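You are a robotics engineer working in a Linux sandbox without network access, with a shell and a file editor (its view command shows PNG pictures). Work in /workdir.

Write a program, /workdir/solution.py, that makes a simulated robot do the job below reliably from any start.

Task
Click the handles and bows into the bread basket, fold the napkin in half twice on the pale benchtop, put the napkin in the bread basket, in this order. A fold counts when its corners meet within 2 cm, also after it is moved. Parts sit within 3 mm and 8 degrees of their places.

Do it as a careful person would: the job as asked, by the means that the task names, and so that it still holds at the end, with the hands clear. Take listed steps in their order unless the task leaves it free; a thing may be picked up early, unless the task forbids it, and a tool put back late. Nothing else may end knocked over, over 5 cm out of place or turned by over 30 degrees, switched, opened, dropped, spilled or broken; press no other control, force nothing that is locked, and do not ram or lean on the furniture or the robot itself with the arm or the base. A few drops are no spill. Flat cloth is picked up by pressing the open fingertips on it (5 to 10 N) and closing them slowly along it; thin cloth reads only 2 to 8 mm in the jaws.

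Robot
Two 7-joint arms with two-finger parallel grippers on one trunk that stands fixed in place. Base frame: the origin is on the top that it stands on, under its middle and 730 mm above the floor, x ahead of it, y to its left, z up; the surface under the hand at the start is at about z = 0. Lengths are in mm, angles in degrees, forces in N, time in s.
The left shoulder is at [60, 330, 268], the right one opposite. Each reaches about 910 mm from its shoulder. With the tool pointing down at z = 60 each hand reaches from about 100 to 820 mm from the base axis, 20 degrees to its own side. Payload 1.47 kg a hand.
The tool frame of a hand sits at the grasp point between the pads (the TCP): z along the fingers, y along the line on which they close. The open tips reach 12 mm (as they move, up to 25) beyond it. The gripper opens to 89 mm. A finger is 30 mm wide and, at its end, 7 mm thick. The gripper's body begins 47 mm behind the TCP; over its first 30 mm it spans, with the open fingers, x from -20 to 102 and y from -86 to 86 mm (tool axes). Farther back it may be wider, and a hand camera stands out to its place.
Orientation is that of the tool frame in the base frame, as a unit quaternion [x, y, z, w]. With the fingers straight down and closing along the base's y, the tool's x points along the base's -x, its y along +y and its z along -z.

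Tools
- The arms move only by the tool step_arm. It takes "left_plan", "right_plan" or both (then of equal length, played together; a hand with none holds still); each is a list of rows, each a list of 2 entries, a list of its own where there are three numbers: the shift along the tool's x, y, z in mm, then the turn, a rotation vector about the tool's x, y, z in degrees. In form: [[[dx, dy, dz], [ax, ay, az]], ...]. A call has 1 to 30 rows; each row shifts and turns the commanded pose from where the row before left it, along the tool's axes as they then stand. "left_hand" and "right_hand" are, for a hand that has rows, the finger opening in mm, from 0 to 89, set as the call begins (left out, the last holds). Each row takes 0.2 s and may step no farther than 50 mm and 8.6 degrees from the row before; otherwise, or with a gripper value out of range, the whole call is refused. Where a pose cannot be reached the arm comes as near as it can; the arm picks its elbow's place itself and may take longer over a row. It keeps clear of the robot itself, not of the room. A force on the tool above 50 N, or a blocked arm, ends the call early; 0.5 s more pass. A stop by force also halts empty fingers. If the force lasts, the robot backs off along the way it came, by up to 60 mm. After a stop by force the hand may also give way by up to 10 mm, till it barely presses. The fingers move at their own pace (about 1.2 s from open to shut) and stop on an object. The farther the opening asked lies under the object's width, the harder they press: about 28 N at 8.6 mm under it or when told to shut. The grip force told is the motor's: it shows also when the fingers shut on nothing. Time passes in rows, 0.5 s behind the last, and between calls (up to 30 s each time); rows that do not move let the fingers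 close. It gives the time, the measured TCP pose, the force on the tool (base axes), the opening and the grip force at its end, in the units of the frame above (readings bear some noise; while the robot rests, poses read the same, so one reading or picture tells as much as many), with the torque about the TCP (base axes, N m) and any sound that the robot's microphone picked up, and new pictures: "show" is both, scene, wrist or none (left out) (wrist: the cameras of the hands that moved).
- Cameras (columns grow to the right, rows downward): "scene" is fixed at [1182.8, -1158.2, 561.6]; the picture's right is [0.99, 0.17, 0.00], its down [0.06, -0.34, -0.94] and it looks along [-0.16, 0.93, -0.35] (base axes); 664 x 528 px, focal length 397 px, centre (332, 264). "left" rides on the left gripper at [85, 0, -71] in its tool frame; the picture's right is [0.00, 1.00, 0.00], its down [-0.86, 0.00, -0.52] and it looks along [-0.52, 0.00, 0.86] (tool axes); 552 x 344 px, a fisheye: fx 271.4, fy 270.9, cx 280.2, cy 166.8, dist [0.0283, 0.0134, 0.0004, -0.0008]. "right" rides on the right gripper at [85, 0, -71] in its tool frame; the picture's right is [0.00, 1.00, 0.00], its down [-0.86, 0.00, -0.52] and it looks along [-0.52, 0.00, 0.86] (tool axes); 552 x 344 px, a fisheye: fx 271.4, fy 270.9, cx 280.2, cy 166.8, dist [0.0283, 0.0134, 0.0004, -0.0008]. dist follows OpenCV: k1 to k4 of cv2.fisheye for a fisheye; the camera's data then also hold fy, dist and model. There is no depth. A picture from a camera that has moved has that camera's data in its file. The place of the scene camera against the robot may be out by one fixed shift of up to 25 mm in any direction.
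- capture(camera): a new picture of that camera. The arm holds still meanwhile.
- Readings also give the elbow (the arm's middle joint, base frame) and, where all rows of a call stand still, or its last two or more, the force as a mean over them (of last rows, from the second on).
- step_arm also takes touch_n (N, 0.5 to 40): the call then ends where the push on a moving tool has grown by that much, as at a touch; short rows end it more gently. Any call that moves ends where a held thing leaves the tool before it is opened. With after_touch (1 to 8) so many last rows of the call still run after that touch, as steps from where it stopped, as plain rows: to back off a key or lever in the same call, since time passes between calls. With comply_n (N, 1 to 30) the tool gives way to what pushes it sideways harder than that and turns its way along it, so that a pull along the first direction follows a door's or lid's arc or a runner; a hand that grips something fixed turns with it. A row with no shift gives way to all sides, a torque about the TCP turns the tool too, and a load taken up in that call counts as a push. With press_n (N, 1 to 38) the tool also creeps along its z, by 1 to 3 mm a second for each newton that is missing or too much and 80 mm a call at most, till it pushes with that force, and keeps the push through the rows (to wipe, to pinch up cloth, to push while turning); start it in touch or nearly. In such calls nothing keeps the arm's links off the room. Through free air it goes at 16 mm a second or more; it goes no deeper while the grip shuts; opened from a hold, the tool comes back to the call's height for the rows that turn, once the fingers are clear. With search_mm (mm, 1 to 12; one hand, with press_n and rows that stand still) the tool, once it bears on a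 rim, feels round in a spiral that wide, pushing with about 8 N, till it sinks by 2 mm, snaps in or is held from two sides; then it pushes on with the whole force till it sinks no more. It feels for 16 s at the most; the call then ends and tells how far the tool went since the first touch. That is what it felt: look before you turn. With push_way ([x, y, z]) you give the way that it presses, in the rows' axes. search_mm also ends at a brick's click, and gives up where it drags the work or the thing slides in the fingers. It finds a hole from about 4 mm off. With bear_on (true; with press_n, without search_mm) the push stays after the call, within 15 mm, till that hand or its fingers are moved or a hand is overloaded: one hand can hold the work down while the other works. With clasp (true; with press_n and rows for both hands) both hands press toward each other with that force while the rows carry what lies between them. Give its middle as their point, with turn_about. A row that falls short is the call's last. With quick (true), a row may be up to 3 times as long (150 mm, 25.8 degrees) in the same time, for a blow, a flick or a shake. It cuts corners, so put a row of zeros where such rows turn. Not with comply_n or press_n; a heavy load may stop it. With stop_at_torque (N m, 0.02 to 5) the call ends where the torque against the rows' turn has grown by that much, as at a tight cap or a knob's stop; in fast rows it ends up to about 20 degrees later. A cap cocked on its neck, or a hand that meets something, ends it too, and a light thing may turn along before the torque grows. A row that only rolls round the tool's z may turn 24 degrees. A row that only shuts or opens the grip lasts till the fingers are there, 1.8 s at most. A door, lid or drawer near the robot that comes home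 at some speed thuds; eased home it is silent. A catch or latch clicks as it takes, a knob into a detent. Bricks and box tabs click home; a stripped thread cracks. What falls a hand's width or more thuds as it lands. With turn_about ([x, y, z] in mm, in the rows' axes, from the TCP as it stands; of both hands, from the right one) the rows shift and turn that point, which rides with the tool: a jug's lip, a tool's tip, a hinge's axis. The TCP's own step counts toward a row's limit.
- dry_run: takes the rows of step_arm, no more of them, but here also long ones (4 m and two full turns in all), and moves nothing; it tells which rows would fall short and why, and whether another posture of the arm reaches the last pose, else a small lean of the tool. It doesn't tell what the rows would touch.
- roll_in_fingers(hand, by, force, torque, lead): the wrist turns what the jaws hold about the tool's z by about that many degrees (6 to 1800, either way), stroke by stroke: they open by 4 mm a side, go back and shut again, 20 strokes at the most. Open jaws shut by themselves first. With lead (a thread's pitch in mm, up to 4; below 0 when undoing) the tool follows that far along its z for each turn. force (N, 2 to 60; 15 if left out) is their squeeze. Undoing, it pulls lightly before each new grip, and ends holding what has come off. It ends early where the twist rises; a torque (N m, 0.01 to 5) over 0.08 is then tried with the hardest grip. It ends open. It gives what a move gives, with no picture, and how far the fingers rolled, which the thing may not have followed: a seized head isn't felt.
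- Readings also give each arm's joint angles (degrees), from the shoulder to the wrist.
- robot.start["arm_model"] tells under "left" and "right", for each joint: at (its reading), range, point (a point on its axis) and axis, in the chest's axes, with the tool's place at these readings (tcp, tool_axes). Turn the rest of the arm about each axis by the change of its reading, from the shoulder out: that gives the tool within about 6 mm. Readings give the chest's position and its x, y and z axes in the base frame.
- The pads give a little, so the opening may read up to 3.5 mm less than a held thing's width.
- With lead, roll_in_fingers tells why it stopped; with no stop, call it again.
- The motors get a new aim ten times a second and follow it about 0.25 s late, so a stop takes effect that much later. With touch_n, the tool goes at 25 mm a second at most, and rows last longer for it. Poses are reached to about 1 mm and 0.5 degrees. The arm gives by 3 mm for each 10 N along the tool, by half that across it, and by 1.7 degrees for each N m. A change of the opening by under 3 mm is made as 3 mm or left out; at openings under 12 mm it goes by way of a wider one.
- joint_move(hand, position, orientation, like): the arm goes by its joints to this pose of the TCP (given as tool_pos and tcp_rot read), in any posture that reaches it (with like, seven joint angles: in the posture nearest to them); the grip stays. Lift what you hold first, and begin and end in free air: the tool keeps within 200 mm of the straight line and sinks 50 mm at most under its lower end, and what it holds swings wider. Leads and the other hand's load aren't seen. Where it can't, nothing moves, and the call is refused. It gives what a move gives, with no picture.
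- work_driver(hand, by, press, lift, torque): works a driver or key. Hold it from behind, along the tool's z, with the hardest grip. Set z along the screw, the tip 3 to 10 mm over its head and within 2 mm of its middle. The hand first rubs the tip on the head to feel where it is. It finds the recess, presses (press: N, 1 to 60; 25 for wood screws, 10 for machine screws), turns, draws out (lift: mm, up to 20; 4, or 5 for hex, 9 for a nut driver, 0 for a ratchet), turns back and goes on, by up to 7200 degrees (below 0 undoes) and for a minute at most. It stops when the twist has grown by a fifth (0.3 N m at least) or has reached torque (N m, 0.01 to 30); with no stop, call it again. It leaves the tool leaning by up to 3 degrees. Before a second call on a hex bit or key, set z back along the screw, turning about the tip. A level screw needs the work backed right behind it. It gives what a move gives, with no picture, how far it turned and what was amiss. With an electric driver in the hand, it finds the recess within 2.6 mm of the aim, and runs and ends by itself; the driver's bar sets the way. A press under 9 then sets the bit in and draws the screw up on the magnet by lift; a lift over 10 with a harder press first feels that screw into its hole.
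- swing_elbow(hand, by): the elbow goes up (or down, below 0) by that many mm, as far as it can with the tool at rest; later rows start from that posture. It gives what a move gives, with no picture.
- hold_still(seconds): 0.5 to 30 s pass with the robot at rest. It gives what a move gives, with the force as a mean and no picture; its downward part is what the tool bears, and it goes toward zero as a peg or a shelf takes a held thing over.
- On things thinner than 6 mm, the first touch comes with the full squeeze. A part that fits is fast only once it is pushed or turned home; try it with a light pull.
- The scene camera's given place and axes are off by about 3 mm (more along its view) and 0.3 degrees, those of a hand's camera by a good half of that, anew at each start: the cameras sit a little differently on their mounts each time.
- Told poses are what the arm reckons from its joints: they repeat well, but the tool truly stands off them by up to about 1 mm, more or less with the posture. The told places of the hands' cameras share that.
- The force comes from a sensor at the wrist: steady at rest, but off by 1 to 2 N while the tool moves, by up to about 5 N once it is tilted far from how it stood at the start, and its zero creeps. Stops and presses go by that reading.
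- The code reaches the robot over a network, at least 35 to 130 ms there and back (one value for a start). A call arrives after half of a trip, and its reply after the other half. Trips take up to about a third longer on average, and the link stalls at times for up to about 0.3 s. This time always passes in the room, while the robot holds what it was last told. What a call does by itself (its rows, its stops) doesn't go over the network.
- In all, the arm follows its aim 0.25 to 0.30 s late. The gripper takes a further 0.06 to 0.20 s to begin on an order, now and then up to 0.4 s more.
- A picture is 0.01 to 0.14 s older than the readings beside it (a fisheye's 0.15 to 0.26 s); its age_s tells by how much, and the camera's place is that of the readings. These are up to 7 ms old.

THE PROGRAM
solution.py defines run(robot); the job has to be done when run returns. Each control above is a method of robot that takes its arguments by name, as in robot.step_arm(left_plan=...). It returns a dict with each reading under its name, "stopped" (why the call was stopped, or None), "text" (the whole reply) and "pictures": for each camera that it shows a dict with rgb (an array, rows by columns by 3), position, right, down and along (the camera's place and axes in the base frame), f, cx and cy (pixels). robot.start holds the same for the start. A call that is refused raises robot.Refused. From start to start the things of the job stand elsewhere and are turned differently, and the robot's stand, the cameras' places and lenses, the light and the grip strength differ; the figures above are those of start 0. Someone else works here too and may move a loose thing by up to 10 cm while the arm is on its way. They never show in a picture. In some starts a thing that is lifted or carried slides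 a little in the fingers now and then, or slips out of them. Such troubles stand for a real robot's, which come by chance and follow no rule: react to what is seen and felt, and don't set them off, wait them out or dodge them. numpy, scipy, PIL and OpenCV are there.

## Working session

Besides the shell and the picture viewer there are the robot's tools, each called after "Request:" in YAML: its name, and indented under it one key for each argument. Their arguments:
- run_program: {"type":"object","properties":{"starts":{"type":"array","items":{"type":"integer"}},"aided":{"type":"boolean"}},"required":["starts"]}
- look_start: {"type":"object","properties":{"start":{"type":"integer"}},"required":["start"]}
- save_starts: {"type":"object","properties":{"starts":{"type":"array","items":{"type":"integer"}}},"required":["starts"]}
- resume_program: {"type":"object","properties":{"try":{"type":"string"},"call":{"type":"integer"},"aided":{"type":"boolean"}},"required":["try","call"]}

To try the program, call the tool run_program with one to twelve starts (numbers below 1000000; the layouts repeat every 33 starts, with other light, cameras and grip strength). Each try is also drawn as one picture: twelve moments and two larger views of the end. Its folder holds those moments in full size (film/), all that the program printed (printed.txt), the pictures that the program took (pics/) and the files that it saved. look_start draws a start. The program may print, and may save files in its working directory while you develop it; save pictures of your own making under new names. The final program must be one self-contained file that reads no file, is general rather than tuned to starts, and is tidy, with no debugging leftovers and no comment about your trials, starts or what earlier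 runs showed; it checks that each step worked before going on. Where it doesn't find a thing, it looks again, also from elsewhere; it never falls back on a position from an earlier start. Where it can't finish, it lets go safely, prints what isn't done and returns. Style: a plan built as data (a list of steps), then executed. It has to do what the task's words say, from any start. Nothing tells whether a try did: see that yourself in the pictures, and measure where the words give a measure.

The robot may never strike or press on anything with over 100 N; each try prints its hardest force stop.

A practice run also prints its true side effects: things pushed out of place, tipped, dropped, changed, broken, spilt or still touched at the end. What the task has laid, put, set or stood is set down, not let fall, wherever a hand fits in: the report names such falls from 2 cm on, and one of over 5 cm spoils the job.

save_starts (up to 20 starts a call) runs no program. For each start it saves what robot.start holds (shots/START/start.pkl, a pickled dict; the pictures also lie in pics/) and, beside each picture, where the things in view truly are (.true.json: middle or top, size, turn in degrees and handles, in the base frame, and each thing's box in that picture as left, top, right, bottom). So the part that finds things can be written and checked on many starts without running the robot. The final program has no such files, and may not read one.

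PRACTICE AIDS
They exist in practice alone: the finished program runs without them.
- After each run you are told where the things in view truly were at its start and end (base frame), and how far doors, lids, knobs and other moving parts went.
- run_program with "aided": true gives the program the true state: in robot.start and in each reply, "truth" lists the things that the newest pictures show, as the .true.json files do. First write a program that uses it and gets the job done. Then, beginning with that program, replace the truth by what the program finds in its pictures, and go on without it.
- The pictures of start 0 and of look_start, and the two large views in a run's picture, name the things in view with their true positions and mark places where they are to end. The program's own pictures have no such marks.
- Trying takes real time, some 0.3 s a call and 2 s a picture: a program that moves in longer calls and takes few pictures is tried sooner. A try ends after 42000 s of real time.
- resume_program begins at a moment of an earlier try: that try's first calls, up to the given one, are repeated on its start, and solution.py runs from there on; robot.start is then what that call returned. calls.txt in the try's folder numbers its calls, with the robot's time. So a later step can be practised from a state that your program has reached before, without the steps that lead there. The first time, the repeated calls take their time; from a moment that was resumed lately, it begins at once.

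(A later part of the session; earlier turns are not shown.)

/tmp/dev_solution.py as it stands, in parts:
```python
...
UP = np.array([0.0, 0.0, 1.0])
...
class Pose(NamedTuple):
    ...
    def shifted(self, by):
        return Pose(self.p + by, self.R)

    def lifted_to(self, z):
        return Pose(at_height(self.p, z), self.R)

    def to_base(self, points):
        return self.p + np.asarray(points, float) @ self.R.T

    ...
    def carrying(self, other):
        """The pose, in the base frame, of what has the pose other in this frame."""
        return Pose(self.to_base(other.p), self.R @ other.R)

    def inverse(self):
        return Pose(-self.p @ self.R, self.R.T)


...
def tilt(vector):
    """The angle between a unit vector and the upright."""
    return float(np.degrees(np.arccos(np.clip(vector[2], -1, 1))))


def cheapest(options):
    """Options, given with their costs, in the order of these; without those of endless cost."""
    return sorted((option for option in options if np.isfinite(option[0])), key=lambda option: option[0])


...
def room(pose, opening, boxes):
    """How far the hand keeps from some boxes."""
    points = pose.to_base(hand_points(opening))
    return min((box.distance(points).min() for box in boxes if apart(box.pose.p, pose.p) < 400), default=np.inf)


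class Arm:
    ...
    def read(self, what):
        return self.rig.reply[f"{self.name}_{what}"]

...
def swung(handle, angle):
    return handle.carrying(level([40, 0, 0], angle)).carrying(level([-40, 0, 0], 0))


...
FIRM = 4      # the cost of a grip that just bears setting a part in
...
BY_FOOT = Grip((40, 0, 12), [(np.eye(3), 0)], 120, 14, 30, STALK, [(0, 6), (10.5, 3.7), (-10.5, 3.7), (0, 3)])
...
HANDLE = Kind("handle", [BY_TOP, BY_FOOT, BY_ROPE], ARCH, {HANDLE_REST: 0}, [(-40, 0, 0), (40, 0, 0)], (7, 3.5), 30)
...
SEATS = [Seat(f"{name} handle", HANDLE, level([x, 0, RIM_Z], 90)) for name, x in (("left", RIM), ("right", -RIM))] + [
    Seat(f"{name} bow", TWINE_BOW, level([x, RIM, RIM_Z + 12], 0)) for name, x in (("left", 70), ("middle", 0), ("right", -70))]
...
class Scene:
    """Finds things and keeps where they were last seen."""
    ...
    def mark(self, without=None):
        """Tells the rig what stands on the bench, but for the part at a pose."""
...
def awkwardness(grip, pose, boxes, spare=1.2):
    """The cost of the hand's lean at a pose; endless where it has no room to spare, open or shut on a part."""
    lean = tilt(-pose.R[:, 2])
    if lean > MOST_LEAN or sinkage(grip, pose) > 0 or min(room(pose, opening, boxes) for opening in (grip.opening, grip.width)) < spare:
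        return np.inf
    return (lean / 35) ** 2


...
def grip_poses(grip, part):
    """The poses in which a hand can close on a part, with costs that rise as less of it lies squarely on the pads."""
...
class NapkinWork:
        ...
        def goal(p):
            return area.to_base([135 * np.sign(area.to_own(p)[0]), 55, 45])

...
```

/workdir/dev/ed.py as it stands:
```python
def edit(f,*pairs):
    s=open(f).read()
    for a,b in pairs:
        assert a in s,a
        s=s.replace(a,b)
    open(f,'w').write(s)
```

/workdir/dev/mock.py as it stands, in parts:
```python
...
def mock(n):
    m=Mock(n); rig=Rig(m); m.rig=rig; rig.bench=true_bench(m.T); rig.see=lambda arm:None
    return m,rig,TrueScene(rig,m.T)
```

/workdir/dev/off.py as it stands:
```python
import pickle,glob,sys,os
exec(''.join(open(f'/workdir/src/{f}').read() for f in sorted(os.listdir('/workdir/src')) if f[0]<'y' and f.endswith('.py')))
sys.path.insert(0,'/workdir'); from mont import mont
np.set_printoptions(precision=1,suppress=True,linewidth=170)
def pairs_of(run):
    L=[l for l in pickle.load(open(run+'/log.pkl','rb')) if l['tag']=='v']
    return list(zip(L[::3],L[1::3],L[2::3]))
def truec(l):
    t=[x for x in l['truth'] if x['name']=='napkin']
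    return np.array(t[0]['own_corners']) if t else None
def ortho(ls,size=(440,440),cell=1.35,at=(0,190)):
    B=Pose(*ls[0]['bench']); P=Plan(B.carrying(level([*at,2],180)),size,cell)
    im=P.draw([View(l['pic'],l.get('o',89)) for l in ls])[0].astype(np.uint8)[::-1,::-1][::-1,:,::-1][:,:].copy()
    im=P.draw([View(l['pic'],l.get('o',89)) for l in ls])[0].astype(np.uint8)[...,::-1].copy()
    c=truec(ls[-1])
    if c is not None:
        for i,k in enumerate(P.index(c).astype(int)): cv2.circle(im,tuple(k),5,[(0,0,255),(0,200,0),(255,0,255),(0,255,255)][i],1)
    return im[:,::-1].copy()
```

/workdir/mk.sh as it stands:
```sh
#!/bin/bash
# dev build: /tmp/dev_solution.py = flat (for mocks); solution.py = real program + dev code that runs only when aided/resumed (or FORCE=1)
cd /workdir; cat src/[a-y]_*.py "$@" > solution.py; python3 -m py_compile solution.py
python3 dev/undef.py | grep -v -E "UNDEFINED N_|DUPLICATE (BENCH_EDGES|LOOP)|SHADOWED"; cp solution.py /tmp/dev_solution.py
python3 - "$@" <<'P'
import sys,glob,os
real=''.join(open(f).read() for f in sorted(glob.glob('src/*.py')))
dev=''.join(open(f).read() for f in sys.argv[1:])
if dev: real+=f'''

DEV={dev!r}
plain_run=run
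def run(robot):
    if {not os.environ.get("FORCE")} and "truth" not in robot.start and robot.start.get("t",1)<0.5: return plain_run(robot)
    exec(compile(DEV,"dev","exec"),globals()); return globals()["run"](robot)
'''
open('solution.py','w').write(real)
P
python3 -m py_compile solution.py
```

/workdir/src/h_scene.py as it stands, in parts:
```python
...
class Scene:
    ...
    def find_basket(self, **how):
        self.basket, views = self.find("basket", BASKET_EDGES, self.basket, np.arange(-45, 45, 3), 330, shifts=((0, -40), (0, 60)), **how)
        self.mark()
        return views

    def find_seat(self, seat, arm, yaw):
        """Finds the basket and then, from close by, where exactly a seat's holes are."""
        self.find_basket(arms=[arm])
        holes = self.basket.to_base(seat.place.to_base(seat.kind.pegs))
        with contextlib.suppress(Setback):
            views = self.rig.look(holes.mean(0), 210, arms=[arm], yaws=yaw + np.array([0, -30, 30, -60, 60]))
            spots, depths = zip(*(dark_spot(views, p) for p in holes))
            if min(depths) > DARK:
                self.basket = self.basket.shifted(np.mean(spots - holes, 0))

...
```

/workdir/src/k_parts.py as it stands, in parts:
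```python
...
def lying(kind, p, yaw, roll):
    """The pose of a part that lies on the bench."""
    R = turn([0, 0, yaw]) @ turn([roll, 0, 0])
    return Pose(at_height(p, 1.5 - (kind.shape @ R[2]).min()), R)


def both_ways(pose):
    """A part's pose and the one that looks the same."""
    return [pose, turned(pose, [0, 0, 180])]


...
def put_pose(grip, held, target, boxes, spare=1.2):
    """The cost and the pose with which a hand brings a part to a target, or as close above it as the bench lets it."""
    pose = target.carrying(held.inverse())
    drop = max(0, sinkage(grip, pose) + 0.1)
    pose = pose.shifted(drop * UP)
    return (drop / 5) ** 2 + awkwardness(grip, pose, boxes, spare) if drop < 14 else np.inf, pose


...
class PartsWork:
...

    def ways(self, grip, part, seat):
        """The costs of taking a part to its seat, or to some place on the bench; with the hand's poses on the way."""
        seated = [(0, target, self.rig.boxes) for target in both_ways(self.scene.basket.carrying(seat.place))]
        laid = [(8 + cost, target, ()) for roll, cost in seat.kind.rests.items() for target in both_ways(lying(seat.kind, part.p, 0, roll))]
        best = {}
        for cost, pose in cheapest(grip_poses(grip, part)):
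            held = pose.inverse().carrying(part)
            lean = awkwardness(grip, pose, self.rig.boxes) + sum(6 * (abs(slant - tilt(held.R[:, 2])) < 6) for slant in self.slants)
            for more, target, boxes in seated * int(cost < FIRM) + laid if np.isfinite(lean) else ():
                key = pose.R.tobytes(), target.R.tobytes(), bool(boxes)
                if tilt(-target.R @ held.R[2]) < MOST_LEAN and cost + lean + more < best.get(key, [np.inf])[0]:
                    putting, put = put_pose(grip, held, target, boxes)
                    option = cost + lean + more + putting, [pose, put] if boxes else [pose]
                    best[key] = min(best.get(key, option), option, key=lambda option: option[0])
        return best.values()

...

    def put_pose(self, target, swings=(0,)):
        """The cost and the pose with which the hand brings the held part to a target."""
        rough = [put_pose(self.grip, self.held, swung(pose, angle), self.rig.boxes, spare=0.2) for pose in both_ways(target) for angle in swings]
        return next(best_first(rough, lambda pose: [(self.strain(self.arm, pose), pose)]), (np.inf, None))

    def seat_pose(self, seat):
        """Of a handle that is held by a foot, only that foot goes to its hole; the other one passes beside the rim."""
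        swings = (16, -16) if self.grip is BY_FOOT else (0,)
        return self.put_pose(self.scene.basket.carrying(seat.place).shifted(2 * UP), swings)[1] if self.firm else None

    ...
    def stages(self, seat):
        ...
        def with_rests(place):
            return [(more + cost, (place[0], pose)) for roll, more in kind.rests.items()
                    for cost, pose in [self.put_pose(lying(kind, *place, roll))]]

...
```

```bash
cd /workdir && cat > /tmp/e.py <<'E'
exec(open('/workdir/dev/ed.py').read())
edit('src/k_parts.py',
('''    def ways(self, grip, part, seat):''','''    def goals(self, grip, seat):
        """The poses in which a part may come to its seat. Of a handle that is held by a foot, the other foot passes beside the rim."""
        poses = both_ways(self.scene.basket.carrying(seat.place))
        return [swung(pose, angle).shifted(3 * UP) for pose in poses for angle in (12, -12)] if grip is BY_FOOT else poses

    def ways(self, grip, part, seat):'''),
('''for target in both_ways(self.scene.basket.carrying(seat.place))]
        laid''','''for target in self.goals(grip, seat)]
        laid'''),
('''    def put_pose(self, target, swings=(0,)):
        """The cost and the pose with which the hand brings the held part to a target."""
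        rough = [put_pose(self.grip, self.held, swung(pose, angle), self.rig.boxes, spare=0.2) for pose in both_ways(target) for angle in swings]''',
'''    def put_pose(self, targets):
        """The cost and the pose with which the hand brings the held part to one of some targets."""
        rough = [put_pose(self.grip, self.held, target, self.rig.boxes, spare=0.2) for target in targets]'''),
('''        """Of a handle that is held by a foot, only that foot goes to its hole; the other one passes beside the rim."""
        swings = (16, -16) if self.grip is BY_FOOT else (0,)
        return self.put_pose(self.scene.basket.carrying(seat.place).shifted(2 * UP), swings)[1] if self.firm else None''',
'''        return self.put_pose(goal.shifted(2 * UP) for goal in self.goals(self.grip, seat))[1] if self.firm else None'''),
('self.put_pose(lying(kind, *place, roll))','self.put_pose(both_ways(lying(kind, *place, roll)))'))
E
python3 /tmp/e.py && grep -n "put_pose" dev/p*.py | head; ./mk.sh dev/dbg.py dev/plog.py dev/plog2.py dev/p6.py; (python3 dev/mockparts.py 0 4 & python3 dev/mockparts.py 17 14; wait)
```

```text
checked
  h r t0 l40 1;   h r t93 l-7 0;layh [-120.  210.    9.];  h r t93 l-3 0;layh [-160.  330.    9.];  h l t93 l-13 0;layh [-120.  250.    9.];   MOCK unreachable left [-153.  218.  190.]    MOCK unreachable left [-153.  218.  190.]   h r t93 l17 0;layh [-160.  330.    9.];  h r t93 l27 0;layh [-160.  330.    9.];setback (click in the right handle): no grip is found for the right handle   h l t93 l-23 0;layh [-120.  130.    9.];  h r t93 l33 0;layh [-120.  210.    9.];  h l t93 l-43 0;layh [-120.  250.    9.];  h r t93 l-53 0;layh [-160.  330.    9.];  h r t93 l-3 0;layh [-120.  210.    9.];setback (click in the right handle): no grip is found for the right handle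   h r t93 l-7 0;layh [-120.  210.    9.];  h l t93 l-13 0;layh [-120.  130.    9.];  h r t93 l17 0;layh [-120.  210.    9.];  h r t93 l-27 0;layh [-120.  210.    9.];  h l t93 l-23 0;layh [-120.  250.    9.];setback (click in the right handle): no grip is found for the right handle   h l t93 l-33 0;layh [-160.  370.    9.];  h r t93 l-43 0;layh [-120.  210.    9.];  h l t93 l-53 0;layh [-240.  290.    9.];  h r t93 l3 0;layh [-160.  330.    9.];  h l t93 l13 0;layh [-160.  370.    9.];setback (click in the right handle): no grip is found for the right handle   h r t93 l7 0;layh [-160.  330.    9.];  h r t93 l23 0;layh [-160.  330.    9.];  h r t93 l-17 0;layh [-160.  330.    9.];  h r t93 l27 0;layh [-160.  330.    9.];  h l t93 l33 0;layh [-160.  370.    9.];setback (click in the right handle): no grip is found for the right handle   h r t93 l-43 0;layh [-120.  210.    9.];  h r t93 l3 0;layh [-120.  210.    9.];  h r t93 l7 0;layh [-120.  210.    9.];  h r t93 l-53 0;layh [-160.  330.    9.];  h l t93 l13 0;layh [-120.  130.    9.];setback (click in the right handle): no grip is found for the right handle   h r t93 l17 0;layh [-120.  210.    9.];  h r t93 l-27 0;layh [-160.  330.    9.];  h l t93 l23 0;layh [-120.  130.    9.];  h r t93 l33 0;layh [-160.  330.    9.];  h l t93 l-43 0;layh [-120.  250.    9.];setback (click in the right handle): no grip is found for the right handle   h l t93 l-3 0;layh [-120.  250.    9.];  h r t93 l7 0;layh [-120.  210.    9.];  h l t93 l13 0;layh [-120.  250.    9.];  h r t93 l17 0;layh [-120.  210.    9.];  h l t93 l-23 0;layh [-120.  130.    9.];setback (click in the right handle): no grip is found for the right handle   h l t93 l-53 0;layh [-160.  370.    9.];  h r t93 l27 0;layh [-120.  210.    9.];  h l t93 l-33 0;layh [-120.  130.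    9.];  h r t93 l-43 0;layh [-120.  210.    9.];  h l t93 l-3 0;layh [-120.  130.    9.];setback (click in the right handle): no grip is found for the right handle   h r t93 l7 0;layh [-120.  210.    9.];  h l t93 l-13 0;layh [-160.  370.    9.];  h l t93 l-53 0;layh [-120.  130.    9.];  h l t93 l-17 0;layh [-120.  130.    9.];  h r t93 l27 0;layh [-160.  330.    9.];setback (click in the right handle): no grip is found for the right handle   h l t93 l-23 0;layh [-120.  130.    9.];  h r t93 l33 0;layh [-120.  210.    9.];  h l t93 l-43 0;layh [-120.  130.    9.];  h r t93 l-3 0;layh [-160.  330.    9.];  h l t93 l-53 0;layh [-120.  130.    9.];setback (click in the right handle): no grip is found for the right handle   h r t93 l-7 0;layh [-120.  210.    9.];  h r t93 l-13 0;layh [-160.  330.    9.];  h l t93 l23 0;layh [-120.  130.    9.];  h r t93 l17 0;layh [-160.  330.    9.];  h r t93 l27 0;layh [-160.  330.    9.];setback (click in the right handle): no grip is found for the right handle   h l t93 l-33 0;layh [-120.  130.    9.];  h l t93 l-43 0;layh [-240.  290.    9.];  h r t93 l-53 0;layh [-160.  330.    9.];  h r t93 l3 0;layh [-160.  330.    9.];  h l t93 l13 0;layh [-120.  130.    9.];setback (click in the right handle): no grip is found for the right handle   h r t93 l7 0;layh [-120.  210.    9.];  h r t93 l-17 0;layh [-120.  210.    9.];  h l t93 l-23 0;layh [-120.  250.    9.];  h r t93 l27 0;layh [-120.  210.    9.];  h r t93 l-33 0;layh [-160.  330.    9.];setback (click in the right handle): no grip is found for the right handle   h l t93 l-43 0;layh [-120.  130.    9.];  h r t93 l-3 0;layh [-160.  330.    9.];  h l t93 l-13 0;layh [-120.  250.    9.];  h r t93 l7 0;layh [-160.  330.    9.];  h l t93 l-53 0;layh [-120.  130.    9.];setback (click in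 the right handle): no grip is found for the right handle   h r t93 l17 0;layh [-160.  330.    9.];  h l t93 l-23 0;layh [-120.  250.    9.];  h r t93 l27 0;layh [-160.  330.    9.];  h l t93 l33 0;layh [-120.  130.    9.];  h r t93 l-3 0;layh [-120.  210.    9.];setback (click in the right handle): no grip is found for the right handle 0 left 4 t 2491 calls 1364 cpu 56
  h r t0 l0 1;   h l t93 l3 0;layh [-120.  130.    9.];  h r t93 l7 0;layh [-120.  130.    9.];  h l t93 l-13 0;layh [-120.  130.    9.];  h r t93 l-17 0;layh [-120.  130.    9.];  h r t93 l27 0;layh [-120.  130.    9.];setback (click in the right handle): no grip is found for the right handle   h l t93 l-23 0;layh [-160.  290.    9.];  h l t93 l33 0;layh [-120.  130.    9.];  h l t93 l-43 0;layh [-120.  130.    9.];  h r t93 l-53 0;layh [-120.  130.    9.];  h r t93 l-3 0;layh [-120.  130.    9.];setback (click in the right handle): no grip is found for the right handle   h r t93 l13 0;layh [-120.  130.    9.];  h r t93 l17 0;layh [-120.  130.    9.];  h r t93 l-23 0;layh [-120.  130.    9.];  h r t93 l33 0;layh [-120.  130.    9.];  h r t93 l-7 0;layh [-120.  130.    9.];setback (click in the right handle): no grip is found for the right handle   h r t93 l-27 0;layh [-120.  130.    9.];  h r t93 l-43 0;layh [-120.  130.    9.];  h l t93 l-3 0;layh [-120.  130.    9.];  h l t93 l7 0;layh [-160.  290.    9.];  h l t93 l-53 0;layh [-120.  130.    9.];setback (click in the right handle): no grip is found for the right handle   h l t93 l-13 0;layh [-120.  130.    9.];  h r t93 l27 0;layh [-120.  130.    9.];  h l t93 l17 0;layh [-120.  130.    9.];  h l t93 l23 0;layh [-120.  130.    9.];  h l t93 l-33 0;layh [-120.  130.    9.];setback (click in the right handle): no grip is found for the right handle   h l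 t93 l-43 0;layh [-160.  290.    9.];  h l t93 l-7 0;layh [-160.  290.    9.];  h l t93 l3 0;layh [-160.  290.    9.];  h r t93 l-53 0;layh [120. 210.   9.];  h l t93 l13 0;layh [-160.  290.    9.];setback (click in the right handle): no grip is found for the right handle   h l t93 l-23 0;layh [-120.  130.    9.];  h r t93 l17 0;layh [-120.  130.    9.];  h r t93 l33 0;layh [-120.  130.    9.];  h r t93 l-27 0;layh [-120.  130.    9.];  h l t93 l-3 0;layh [-120.  130.    9.];setback (click in the right handle): no grip is found for the right handle   h r t93 l-43 0;layh [120. 210.   9.];  h l t93 l-7 0;layh [-160.  290.    9.];  h l t93 l-13 0;layh [-160.  290.    9.];  h l t93 l-23 0;layh [-160.  290.    9.];  h l t93 l-33 0;layh [-120.  130.    9.];setback (click in the right handle): no grip is found for the right handle   h l t93 l-53 0;layh [-120.  130.    9.];  h r t93 l17 0;layh [-120.  130.    9.];  h r t93 l27 0;layh [-120.  130.    9.];  h l t93 l-43 0;layh [-160.  290.    9.];  h l t93 l3 0;layh [-120.  130.    9.];setback (click in the right handle): no grip is found for the right handle   h r t93 l7 0;layh [-120.  130.    9.];  h l t93 l-53 0;layh [-120.  130.    9.];  h l t93 l-17 0;layh [-120.  130.    9.];  h r t93 l-27 0;layh [-120.  130.    9.];  h l t93 l-13 0;layh [120. 210.   9.];setback (click in the right handle): no grip is found for the right handle   h r t93 l23 0;layh [120. 210.   9.];  h l t93 l-33 0;layh [120. 210.   9.];  h r t93 l-43 0;layh [120. 210.   9.];  h l t93 l3 0;layh [120. 210.   9.];  h r t93 l7 0;layh [120. 210.   9.];setback (click in the right handle): no grip is found for the right handle   h l t93 l-13 0;layh [-120.  130.    9.];  h r t93 l-23 0;layh [-120.  130.    9.];  h r t93 l-33 0;layh [120. 210.   9.];  h r t93 l-53 0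;layh [120. 210.   9.];  h r t93 l17 0;layh [120. 210.   9.];setback (click in the right handle): no grip is found for the right handle   h l t93 l-27 0;layh [120. 210.   9.];  h l t93 l-43 0;layh [120. 210.   9.];  h l t93 l-3 0;layh [120. 210.   9.];  h l t93 l-53 0;layh [120. 210.   9.];  h l t93 l7 0;layh [-160.  290.    9.];setback (click in the right handle): no grip is found for the right handle   h l t93 l13 0;layh [-120.  130.    9.];  h r t93 l33 0;layh [120. 210.   9.];  h l t93 l17 0;layh [120. 210.   9.];  h l t93 l-27 0;layh [120. 210.   9.];  h l t93 l23 0;layh [-160.  290.    9.];setback (click in the right handle): no grip is found for the right handle   h r t93 l-43 0;layh [-120.  130.    9.];  h l t93 l7 0;layh [120. 210.   9.];  h l t93 l3 0;layh [120. 210.   9.];  h l t93 l-13 0;layh [120. 210.   9.];  h l t93 l-53 0;layh [120. 210.   9.];setback (click in the right handle): no grip is found for the right handle   h l t93 l17 0;layh [120. 210.   9.];  h l t93 l-23 0;layh [120. 210.   9.];  h l t93 l-27 0;layh [120. 210.   9.];  h l t93 l-33 0;layh [-120.  130.    9.];  h l t93 l7 0;layh [120. 210.   9.];setback (click in the right handle): no grip is found for the right handle 4 left 4 t 2429 calls 1340 cpu 56
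  h l t0 l0 1;   h l t93 l-3 0;layh [-360.  250.    9.];  h l t93 l-7 0;layh [-360.  250.    9.];  h l t93 l13 0;layh [-360.  250.    9.];  h l t93 l17 0;layh [-360.  250.    9.];  h l t93 l27 0;layh [-360.  250.    9.];setback (click in the right handle): no grip is found for the right handle   h r t93 l23 0;layh [-360.  250.    9.];  h l t93 l-33 0;layh [-360.  250.    9.];  h l t93 l-43 0;layh [-360.  250.    9.];  h l t93 l3 0;layh [-360.  250.    9.];  h l t93 l-53 0;layh [-360.  250.    9.];setback (click in the right handle): no grip is found for the right handle   h l t93 l7 0;layh [-360.  250.    9.];  h l t93 l-13 0;layh [-360.  250.    9.];  h l t93 l17 0;layh [-360.  250.    9.];  h l t93 l-27 0;layh [-360.  250.    9.];  h l t93 l23 0;layh [-360.  250.    9.];setback (click in the right handle): no grip is found for the right handle   h r t93 l-33 0;layh [ 80. 130.   9.];  h l t93 l-43 0;layh [-360.  250.    9.];  h l t93 l-53 0;layh [-360.  250.    9.];  h l t93 l3 0;layh [-360.  250.    9.];  h l t93 l7 0;layh [-360.  250.    9.];setback (click in the right handle): no grip is found for the right handle   h r t93 l13 0;layh [-360.  250.    9.];  h l t93 l-17 0;layh [-360.  250.    9.];  h l t93 l27 0;layh [-360.  250.    9.];  h l t93 l23 0;layh [-360.  250.    9.];  h l t93 l-33 0;layh [-360.  250.    9.];setback (click in the right handle): no grip is found for the right handle   h r t93 l-43 0;layh [-240.  290.    9.];  h l t93 l-53 0;layh [-360.  250.    9.];  h l t93 l-7 0;layh [-320.  370.    9.];  h l t93 l-3 0;layh [-320.  370.    9.];  h l t93 l13 0;layh [-360.  250.    9.];setback (click in the right handle): no grip is found for the right handle   h l t93 l-17 0;layh [-360.  250.    9.];  h l t93 l27 0;layh [-360.  250.    9.];  h r t93 l23 0;layh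 [-360.  250.    9.];  h r t93 l33 0;layh [-320.  370.    9.];  h l t93 l-43 0;layh [-320.  370.    9.];setback (click in the right handle): no grip is found for the right handle   h l t93 l3 0;layh [-320.  370.    9.];  h l t93 l-53 0;layh [-360.  250.    9.];  h l t93 l-7 0;layh [-320.  370.    9.];  h l t93 l13 0;layh [-320.  370.    9.];  h l t93 l17 0;layh [-320.  370.    9.];setback (click in the right handle): no grip is found for the right handle   h l t93 l-27 0;layh [-320.  370.    9.];  h l t93 l-23 0;layh [-320.  370.    9.];  h l t93 l33 0;layh [-320.  370.    9.];  h l t93 l-43 0;layh [-320.  370.    9.];  h r t93 l-53 0;layh [ 80. 130.   9.];setback (click in the right handle): no grip is found for the right handle   h r t93 l-3 0;layh [-240.  290.    9.];  h l t93 l-7 0;layh [120. 130.   9.];  h r t93 l-13 0;layh [-240.  290.    9.];  h l t93 l17 0;layh [-360.  250.    9.];  h r t93 l27 0;layh [-360.  250.    9.];setback (click in the right handle): no grip is found for the right handle   h r t93 l23 0;layh [-240.  290.    9.];  h l t93 l-33 0;layh [-360.  250.    9.];  h l t93 l3 0;layh [-360.  250.    9.];  h l t93 l7 0;layh [-360.  250.    9.];  h r t93 l-43 0;layh [-360.  250.    9.];setback (click in the right handle): no grip is found for the right handle   h l t93 l-13 0;layh [-360.  250.    9.];  h r t93 l-53 0;layh [-360.  250.    9.];  h r t93 l23 0;layh [-360.  250.    9.];  h l t93 l-17 0;layh [-360.  250.    9.];  h l t93 l27 0;layh [-360.  250.    9.];setback (click in the right handle): no grip is found for the right handle   h r t93 l-33 0;layh [-360.  250.    9.];  h r t93 l-43 0;layh [-360.  250.    9.];  h r t93 l13 0;layh [-360.  250.    9.];  h r t93 l3 0;layh [-360.  250.    9.];  h r t93 l-53 0;layh [-360.  250.    9.];setback (click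 in the right handle): no grip is found for the right handle   h l t93 l7 0;layh [-360.  250.    9.];  h r t93 l23 0;layh [-360.  250.    9.];  h r t93 l-27 0;layh [ 80. 130.   9.];  h l t93 l17 0;layh [-320.  370.    9.];  h l t93 l33 0;layh [-320.  370.    9.];setback (click in the right handle): no grip is found for the right handle   h r t93 l-43 0;layh [-240.  290.    9.];  h l t93 l-53 0;layh [-320.  370.    9.];  h l t93 l-3 0;layh [-360.  250.    9.];  h l t93 l7 0;layh [-360.  250.    9.];  h l t93 l-13 0;layh [-320.  370.    9.];setback (click in the right handle): no grip is found for the right handle   h l t93 l-27 0;layh [-360.  250.    9.];  h r t93 l17 0;layh [-360.  250.    9.];  h l t93 l23 0;layh [-360.  250.    9.];  h l t93 l33 0;layh [-360.  250.    9.];  h l t93 l-13 0;layh [-360.  250.    9.];setback (click in the right handle): no grip is found for the right handle 17 left 4 t 2422 calls 1335 cpu 57
  h r t0 l0 1;   h r t93 l13 0;layh [ 80. 130.   9.];  h l t93 l-3 0;layh [ 80. 130.   9.];  h l t93 l7 0;layh [ 80. 130.   9.];  h l t93 l17 0;layh [ 80. 130.   9.];  h l t93 l27 0;layh [ 80. 130.   9.];setback (click in the right handle): no grip is found for the right handle   h r t93 l23 0;layh [ 80. 130.   9.];  h r t93 l-33 0;layh [ 80. 130.   9.];  h l t93 l-43 0;layh [-120.  210.    9.];  h l t93 l-13 0;layh [-40. 130.   9.];  h l t93 l-53 0;layh [-40. 130.   9.];setback (click in the right handle): no grip is found for the right handle   h l t93 l-3 0;layh [-40. 130.   9.];  h l t93 l7 0;layh [-40. 130.   9.];  h r t93 l17 0;layh [ 80. 130.   9.];  h r t93 l-27 0;layh [ 80. 130.   9.];  h r t93 l-23 0;layh [ 80. 130.   9.];setback (click in the right handle): no grip is found for the right handle   h l t93 l-43 0;layh [-40. 130.   9.];  h r t93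 l33 0;layh [-40. 130.   9.];  h l t93 l-53 0;layh [ 80. 130.   9.];  h r t93 l-3 0;layh [ 80. 130.   9.];  h r t93 l-7 0;layh [ 80. 130.   9.];setback (click in the right handle): no grip is found for the right handle   h l t93 l-13 0;layh [ 80. 130.   9.];  h r t93 l27 0;layh [ 80. 130.   9.];  h l t93 l-17 0;layh [-40. 130.   9.];  h l t93 l23 0;layh [-40. 130.   9.];  h r t93 l33 0;layh [-40. 130.   9.];setback (click in the right handle): no grip is found for the right handle   h l t93 l-43 0;layh [-120.  210.    9.];  h l t93 l3 0;layh [-40. 130.   9.];  h l t93 l-53 0;layh [-40. 130.   9.];  h r t93 l7 0;layh [-40. 130.   9.];  h r t93 l13 0;layh [-40. 130.   9.];setback (click in the right handle): no grip is found for the right handle   h l t93 l-17 0;layh [-40. 130.   9.];  h l t93 l27 0;layh [-40. 130.   9.];  h l t93 l-23 0;layh [-40. 130.   9.];  h l t93 l-33 0;layh [-40. 130.   9.];  h l t93 l-43 0;layh [-40. 130.   9.];setback (click in the right handle): no grip is found for the right handle   h l t93 l-3 0;layh [-40. 130.   9.];  h r t93 l-53 0;layh [ 80. 130.   9.];  h l t93 l-7 0;layh [-40. 130.   9.];  h l t93 l-13 0;layh [-40. 130.   9.];  h l t93 l17 0;layh [-40. 130.   9.];setback (click in the right handle): no grip is found for the right handle   h l t93 l23 0;layh [-40. 130.   9.];  h r t93 l-33 0;layh [-40. 130.   9.];  h r t93 l-27 0;layh [-40. 130.   9.];  h r t93 l-43 0;layh [ 80. 130.   9.];  h l t93 l-53 0;layh [ 80. 130.   9.];setback (click in the right handle): no grip is found for the right handle   h l t93 l3 0;layh [-40. 130.   9.];  h r t93 l13 0;layh [-40. 130.   9.];  h r t93 l7 0;layh [ 80. 130.   9.];  h l t93 l17 0;layh [ 80. 130.   9.];  h l t93 l-27 0;layh [ 80. 130.   9.];setback (click in the right handle): no grip is found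 for the right handle   h l t93 l23 0;layh [-120.  210.    9.];  h r t93 l33 0;layh [-40. 130.   9.];  h l t93 l-43 0;layh [-40. 130.   9.];  h l t93 l3 0;layh [-120.  210.    9.];  h r t93 l-53 0;layh [-40. 130.   9.];setback (click in the right handle): no grip is found for the right handle   h l t93 l-7 0;layh [-40. 130.   9.];  h l t93 l-13 0;layh [-120.  210.    9.];  h l t93 l23 0;layh [-120.  210.    9.];  h l t93 l33 0;layh [-120.  210.    9.];  h r t93 l-27 0;layh [-40. 130.   9.];setback (click in the right handle): no grip is found for the right handle   h l t93 l17 0;layh [-40. 130.   9.];  h r t93 l-43 0;layh [-40. 130.   9.];  h r t93 l-7 0;layh [-40. 130.   9.];  h l t93 l3 0;layh [ 80. 130.   9.];  h l t93 l-53 0;layh [ 80. 130.   9.];setback (click in the right handle): no grip is found for the right handle   h r t93 l13 0;layh [-40. 130.   9.];  h l t93 l-23 0;layh [-40. 130.   9.];  h l t93 l33 0;layh [-40. 130.   9.];  h r t93 l17 0;layh [ 80. 130.   9.];  h l t93 l27 0;layh [ 80. 130.   9.];setback (click in the right handle): no grip is found for the right handle   h l t93 l-43 0;layh [ 80. 130.   9.];  h l t93 l3 0;layh [-40. 130.   9.];  h r t93 l-53 0;layh [-40. 130.   9.];  h r t93 l-13 0;layh [-40. 130.   9.];  h l t93 l7 0;layh [-40. 130.   9.];setback (click in the right handle): no grip is found for the right handle   h l t93 l23 0;layh [-40. 130.   9.];  h r t93 l33 0;layh [-40. 130.   9.];  h r t93 l17 0;layh [-40. 130.   9.];  h r t93 l27 0;layh [ 80. 130.   9.];  h l t93 l-43 0;layh [ 80. 130.   9.];setback (click in the right handle): no grip is found for the right handle 14 left 4 t 2438 calls 1344 cpu 60
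```

```bash
cd /workdir && cat > /tmp/sw.py <<'E'
exec(open('/workdir/dev/mock.py').read())
m,rig,ts=mock(0); sc=Scene(rig); sc.board,sc.basket=ts.board,ts.basket; sc.mark()
part=lying(HANDLE,rig.bench.to_base([0,250,0]),0,93).lifted_to(7.5)
seat=SEATS[0]; T=sc.basket.carrying(seat.place)
for cost,pose in cheapest(grip_poses(BY_FOOT,part)):
    if cost>=FIRM or not np.isfinite(awkwardness(BY_FOOT,pose,rig.boxes)): continue
    held=pose.inverse().carrying(part)
    for up in (0,2,3,4,5,6):
      out=[]
      for a in (0,8,10,12,16):
        P=swung(T,a).shifted(up*UP).carrying(held.inverse())
        out.append(min(room(P,o,rig.boxes) for o in (30,14)))
      if tilt(-P.R[:,2])<55: print(round(cost,2),'lean put',round(tilt(-P.R[:,2])),up,np.round(out,1))
E
python3 /tmp/sw.py
```

```text
0.43 lean put 50 0 [ 1.2 -1.7 -2.5 -3.4 -3.9]
0.43 lean put 50 2 [ 1.2 -1.7 -1.9 -2.  -2.2]
0.43 lean put 50 3 [ 1.2 -0.9 -1.2 -1.2 -1.2]
0.43 lean put 50 4 [ 1.2 -0.2 -0.2 -0.2 -0.4]
0.43 lean put 50 5 [ 1.5  0.8  0.8  0.8 -0.4]
0.43 lean put 50 6 [ 2.2  1.8  1.8  1.3 -0.4]
0.93 lean put 40 0 [ 2.4  0.9  0.  -0.8 -2.1]
0.93 lean put 40 2 [ 3.9  0.9  0.  -0.1 -0.4]
0.93 lean put 40 3 [4.  1.2 0.9 0.9 0.6]
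0.93 lean put 40 4 [4.2 2.1 1.9 1.7 1.6]
0.93 lean put 40 5 [4.7 3.  2.9 2.7 2.6]
0.93 lean put 40 6 [5.3 4.  3.8 3.7 3. ]
```

```bash
cd /workdir && sed -i 's/swung(pose, angle).shifted(3 \* UP)/swung(pose, angle).shifted(4 * UP)/' src/k_parts.py && ./mk.sh dev/dbg.py dev/plog.py dev/plog2.py dev/p6.py; (python3 dev/mockparts.py 0 4 18 & python3 dev/mockparts.py 17 14 20; wait) | cut -c1-520
```

```text
checked
  h r t0 l40 1;   h r t93 l3 0;layh [-160.  330.    9.];  h r t93 l-53 1;  h l t0 l0 1;   b r t52 l-34 1;   b r t90 l-50 1;   b r t180 l30 0;lay t90 z24 [-320.  370.];  b r t90 l-40 1; 0 left 0 t 415 calls 247 cpu 23
  h r t0 l0 1;   h l t93 l-53 1;  h r t0 l0 1;   b r t90 l-50 1;   b l t103 l25 0;lay t78 z11 [-120.  130.];  b r t66 l-46 1;   b r t90 l20 0;lay t78 z11 [-120.  130.];  b r t66 l-46 1; 4 left 0 t 426 calls 254 cpu 24
  h r t0 l0 1;   h r t93 l-53 1;  h r t0 l0 1;   b l t90 l-20 0;lay t78 z11 [ 80. 130.];  b r t66 l-46 1;   b r t90 l-30 0;lay t90 z11 [ 80. 130.];  b r t90 l-60 1;   b r t90 l20 0;lay t66 z14 [ 80. 130.];  b r t66 l-46 1; 18 left 0 t 462 calls 275 cpu 31
  h l t0 l0 1;   h r t93 l-53 1;setback (click in the right handle): the basket is nowhere to be seen setback (click in the right handle): the basket is nowhere to be seen setback (click in the right handle): the basket is nowhere to be seen setback (click in the right handle): the basket is nowhere to be seen setback (click in the right handle): the basket is nowhere to be seen setback (click in the right handle): the basket is nowhere to be seen setback (click in the right handle): the basket is nowhere to be see
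  h r t0 l0 1;   h r t93 l27 0;layh [ 80. 130.   9.];  h l t93 l-53 1;  h l t0 l0 1;   b l t90 l-40 1;   b r t50 l-33 1;   b r t180 l-60 0;lay t90 z23 [-440.  290.];  b r t90 l-60 1; 14 left 0 t 410 calls 245 cpu 23
  h r t0 l20 1;   h r t93 l-53 1;   MOCK unreachable right [230. 247. 150.]    MOCK unreachable right [230. 247. 150.]   h r t0 l-0 1;   b r t0 l20 1;   b r t49 l20 1;   b r t98 l-49 1; 20 left 0 t 348 calls 210 cpu 26
```

```bash
cd /workdir && cat > /tmp/e.py <<'E'
exec(open('/workdir/dev/ed.py').read())
edit('src/h_scene.py',
('''        self.find_basket(arms=[arm])
        holes''','''        try:
            self.find_basket(arms=[arm])
        except Setback:
            self.find_basket()
        holes'''))
E
python3 /tmp/e.py && ./mk.sh dev/dbg.py dev/plog.py dev/plog2.py dev/p6.py; (python3 dev/mockparts.py 17 19 & python3 dev/mockparts.py 22 29; wait) | cut -c1-420
```

```text
checked
  h l t0 l0 1;   h l t93 l-53 1;  h l t0 l20 1;   b l t0 l0 1;   b l t90 l-30 1;   b l t90 l-40 1; 17 left 0 t 341 calls 207 cpu 24
  h l t0 l0 1;   h l t93 l-53 1;  h l t0 l20 1;   b l t105 l-56 1;   b r t90 l20 0;lay t78 z11 [-240.  330.];  b l t66 l-36 1;   b l t98 l-25 0;lay t78 z11 [-360.  330.];  b l t66 l-26 1; 19 left 0 t 416 calls 250 cpu 24
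  h l t0 l0 1;   h r t93 l-53 1;  h l t0 l20 1;   b l t56 l-25 1;   b l t91 l-41 1;   b l t90 l20 0;lay t78 z11 [-360.  250.];  b l t66 l-26 1; 22 left 0 t 399 calls 241 cpu 24
  h l t0 l0 1;   h l t93 l7 0;layh [-360.  290.    9.];  h l t93 l-53 1;  h l t0 l20 1;   b l t90 l-40 1;   b l t90 l-50 1;   b l t76 l40 1;   MOCK unreachable left [254. 299. 164.]  29 left 0 t 368 calls 222 cpu 25
```

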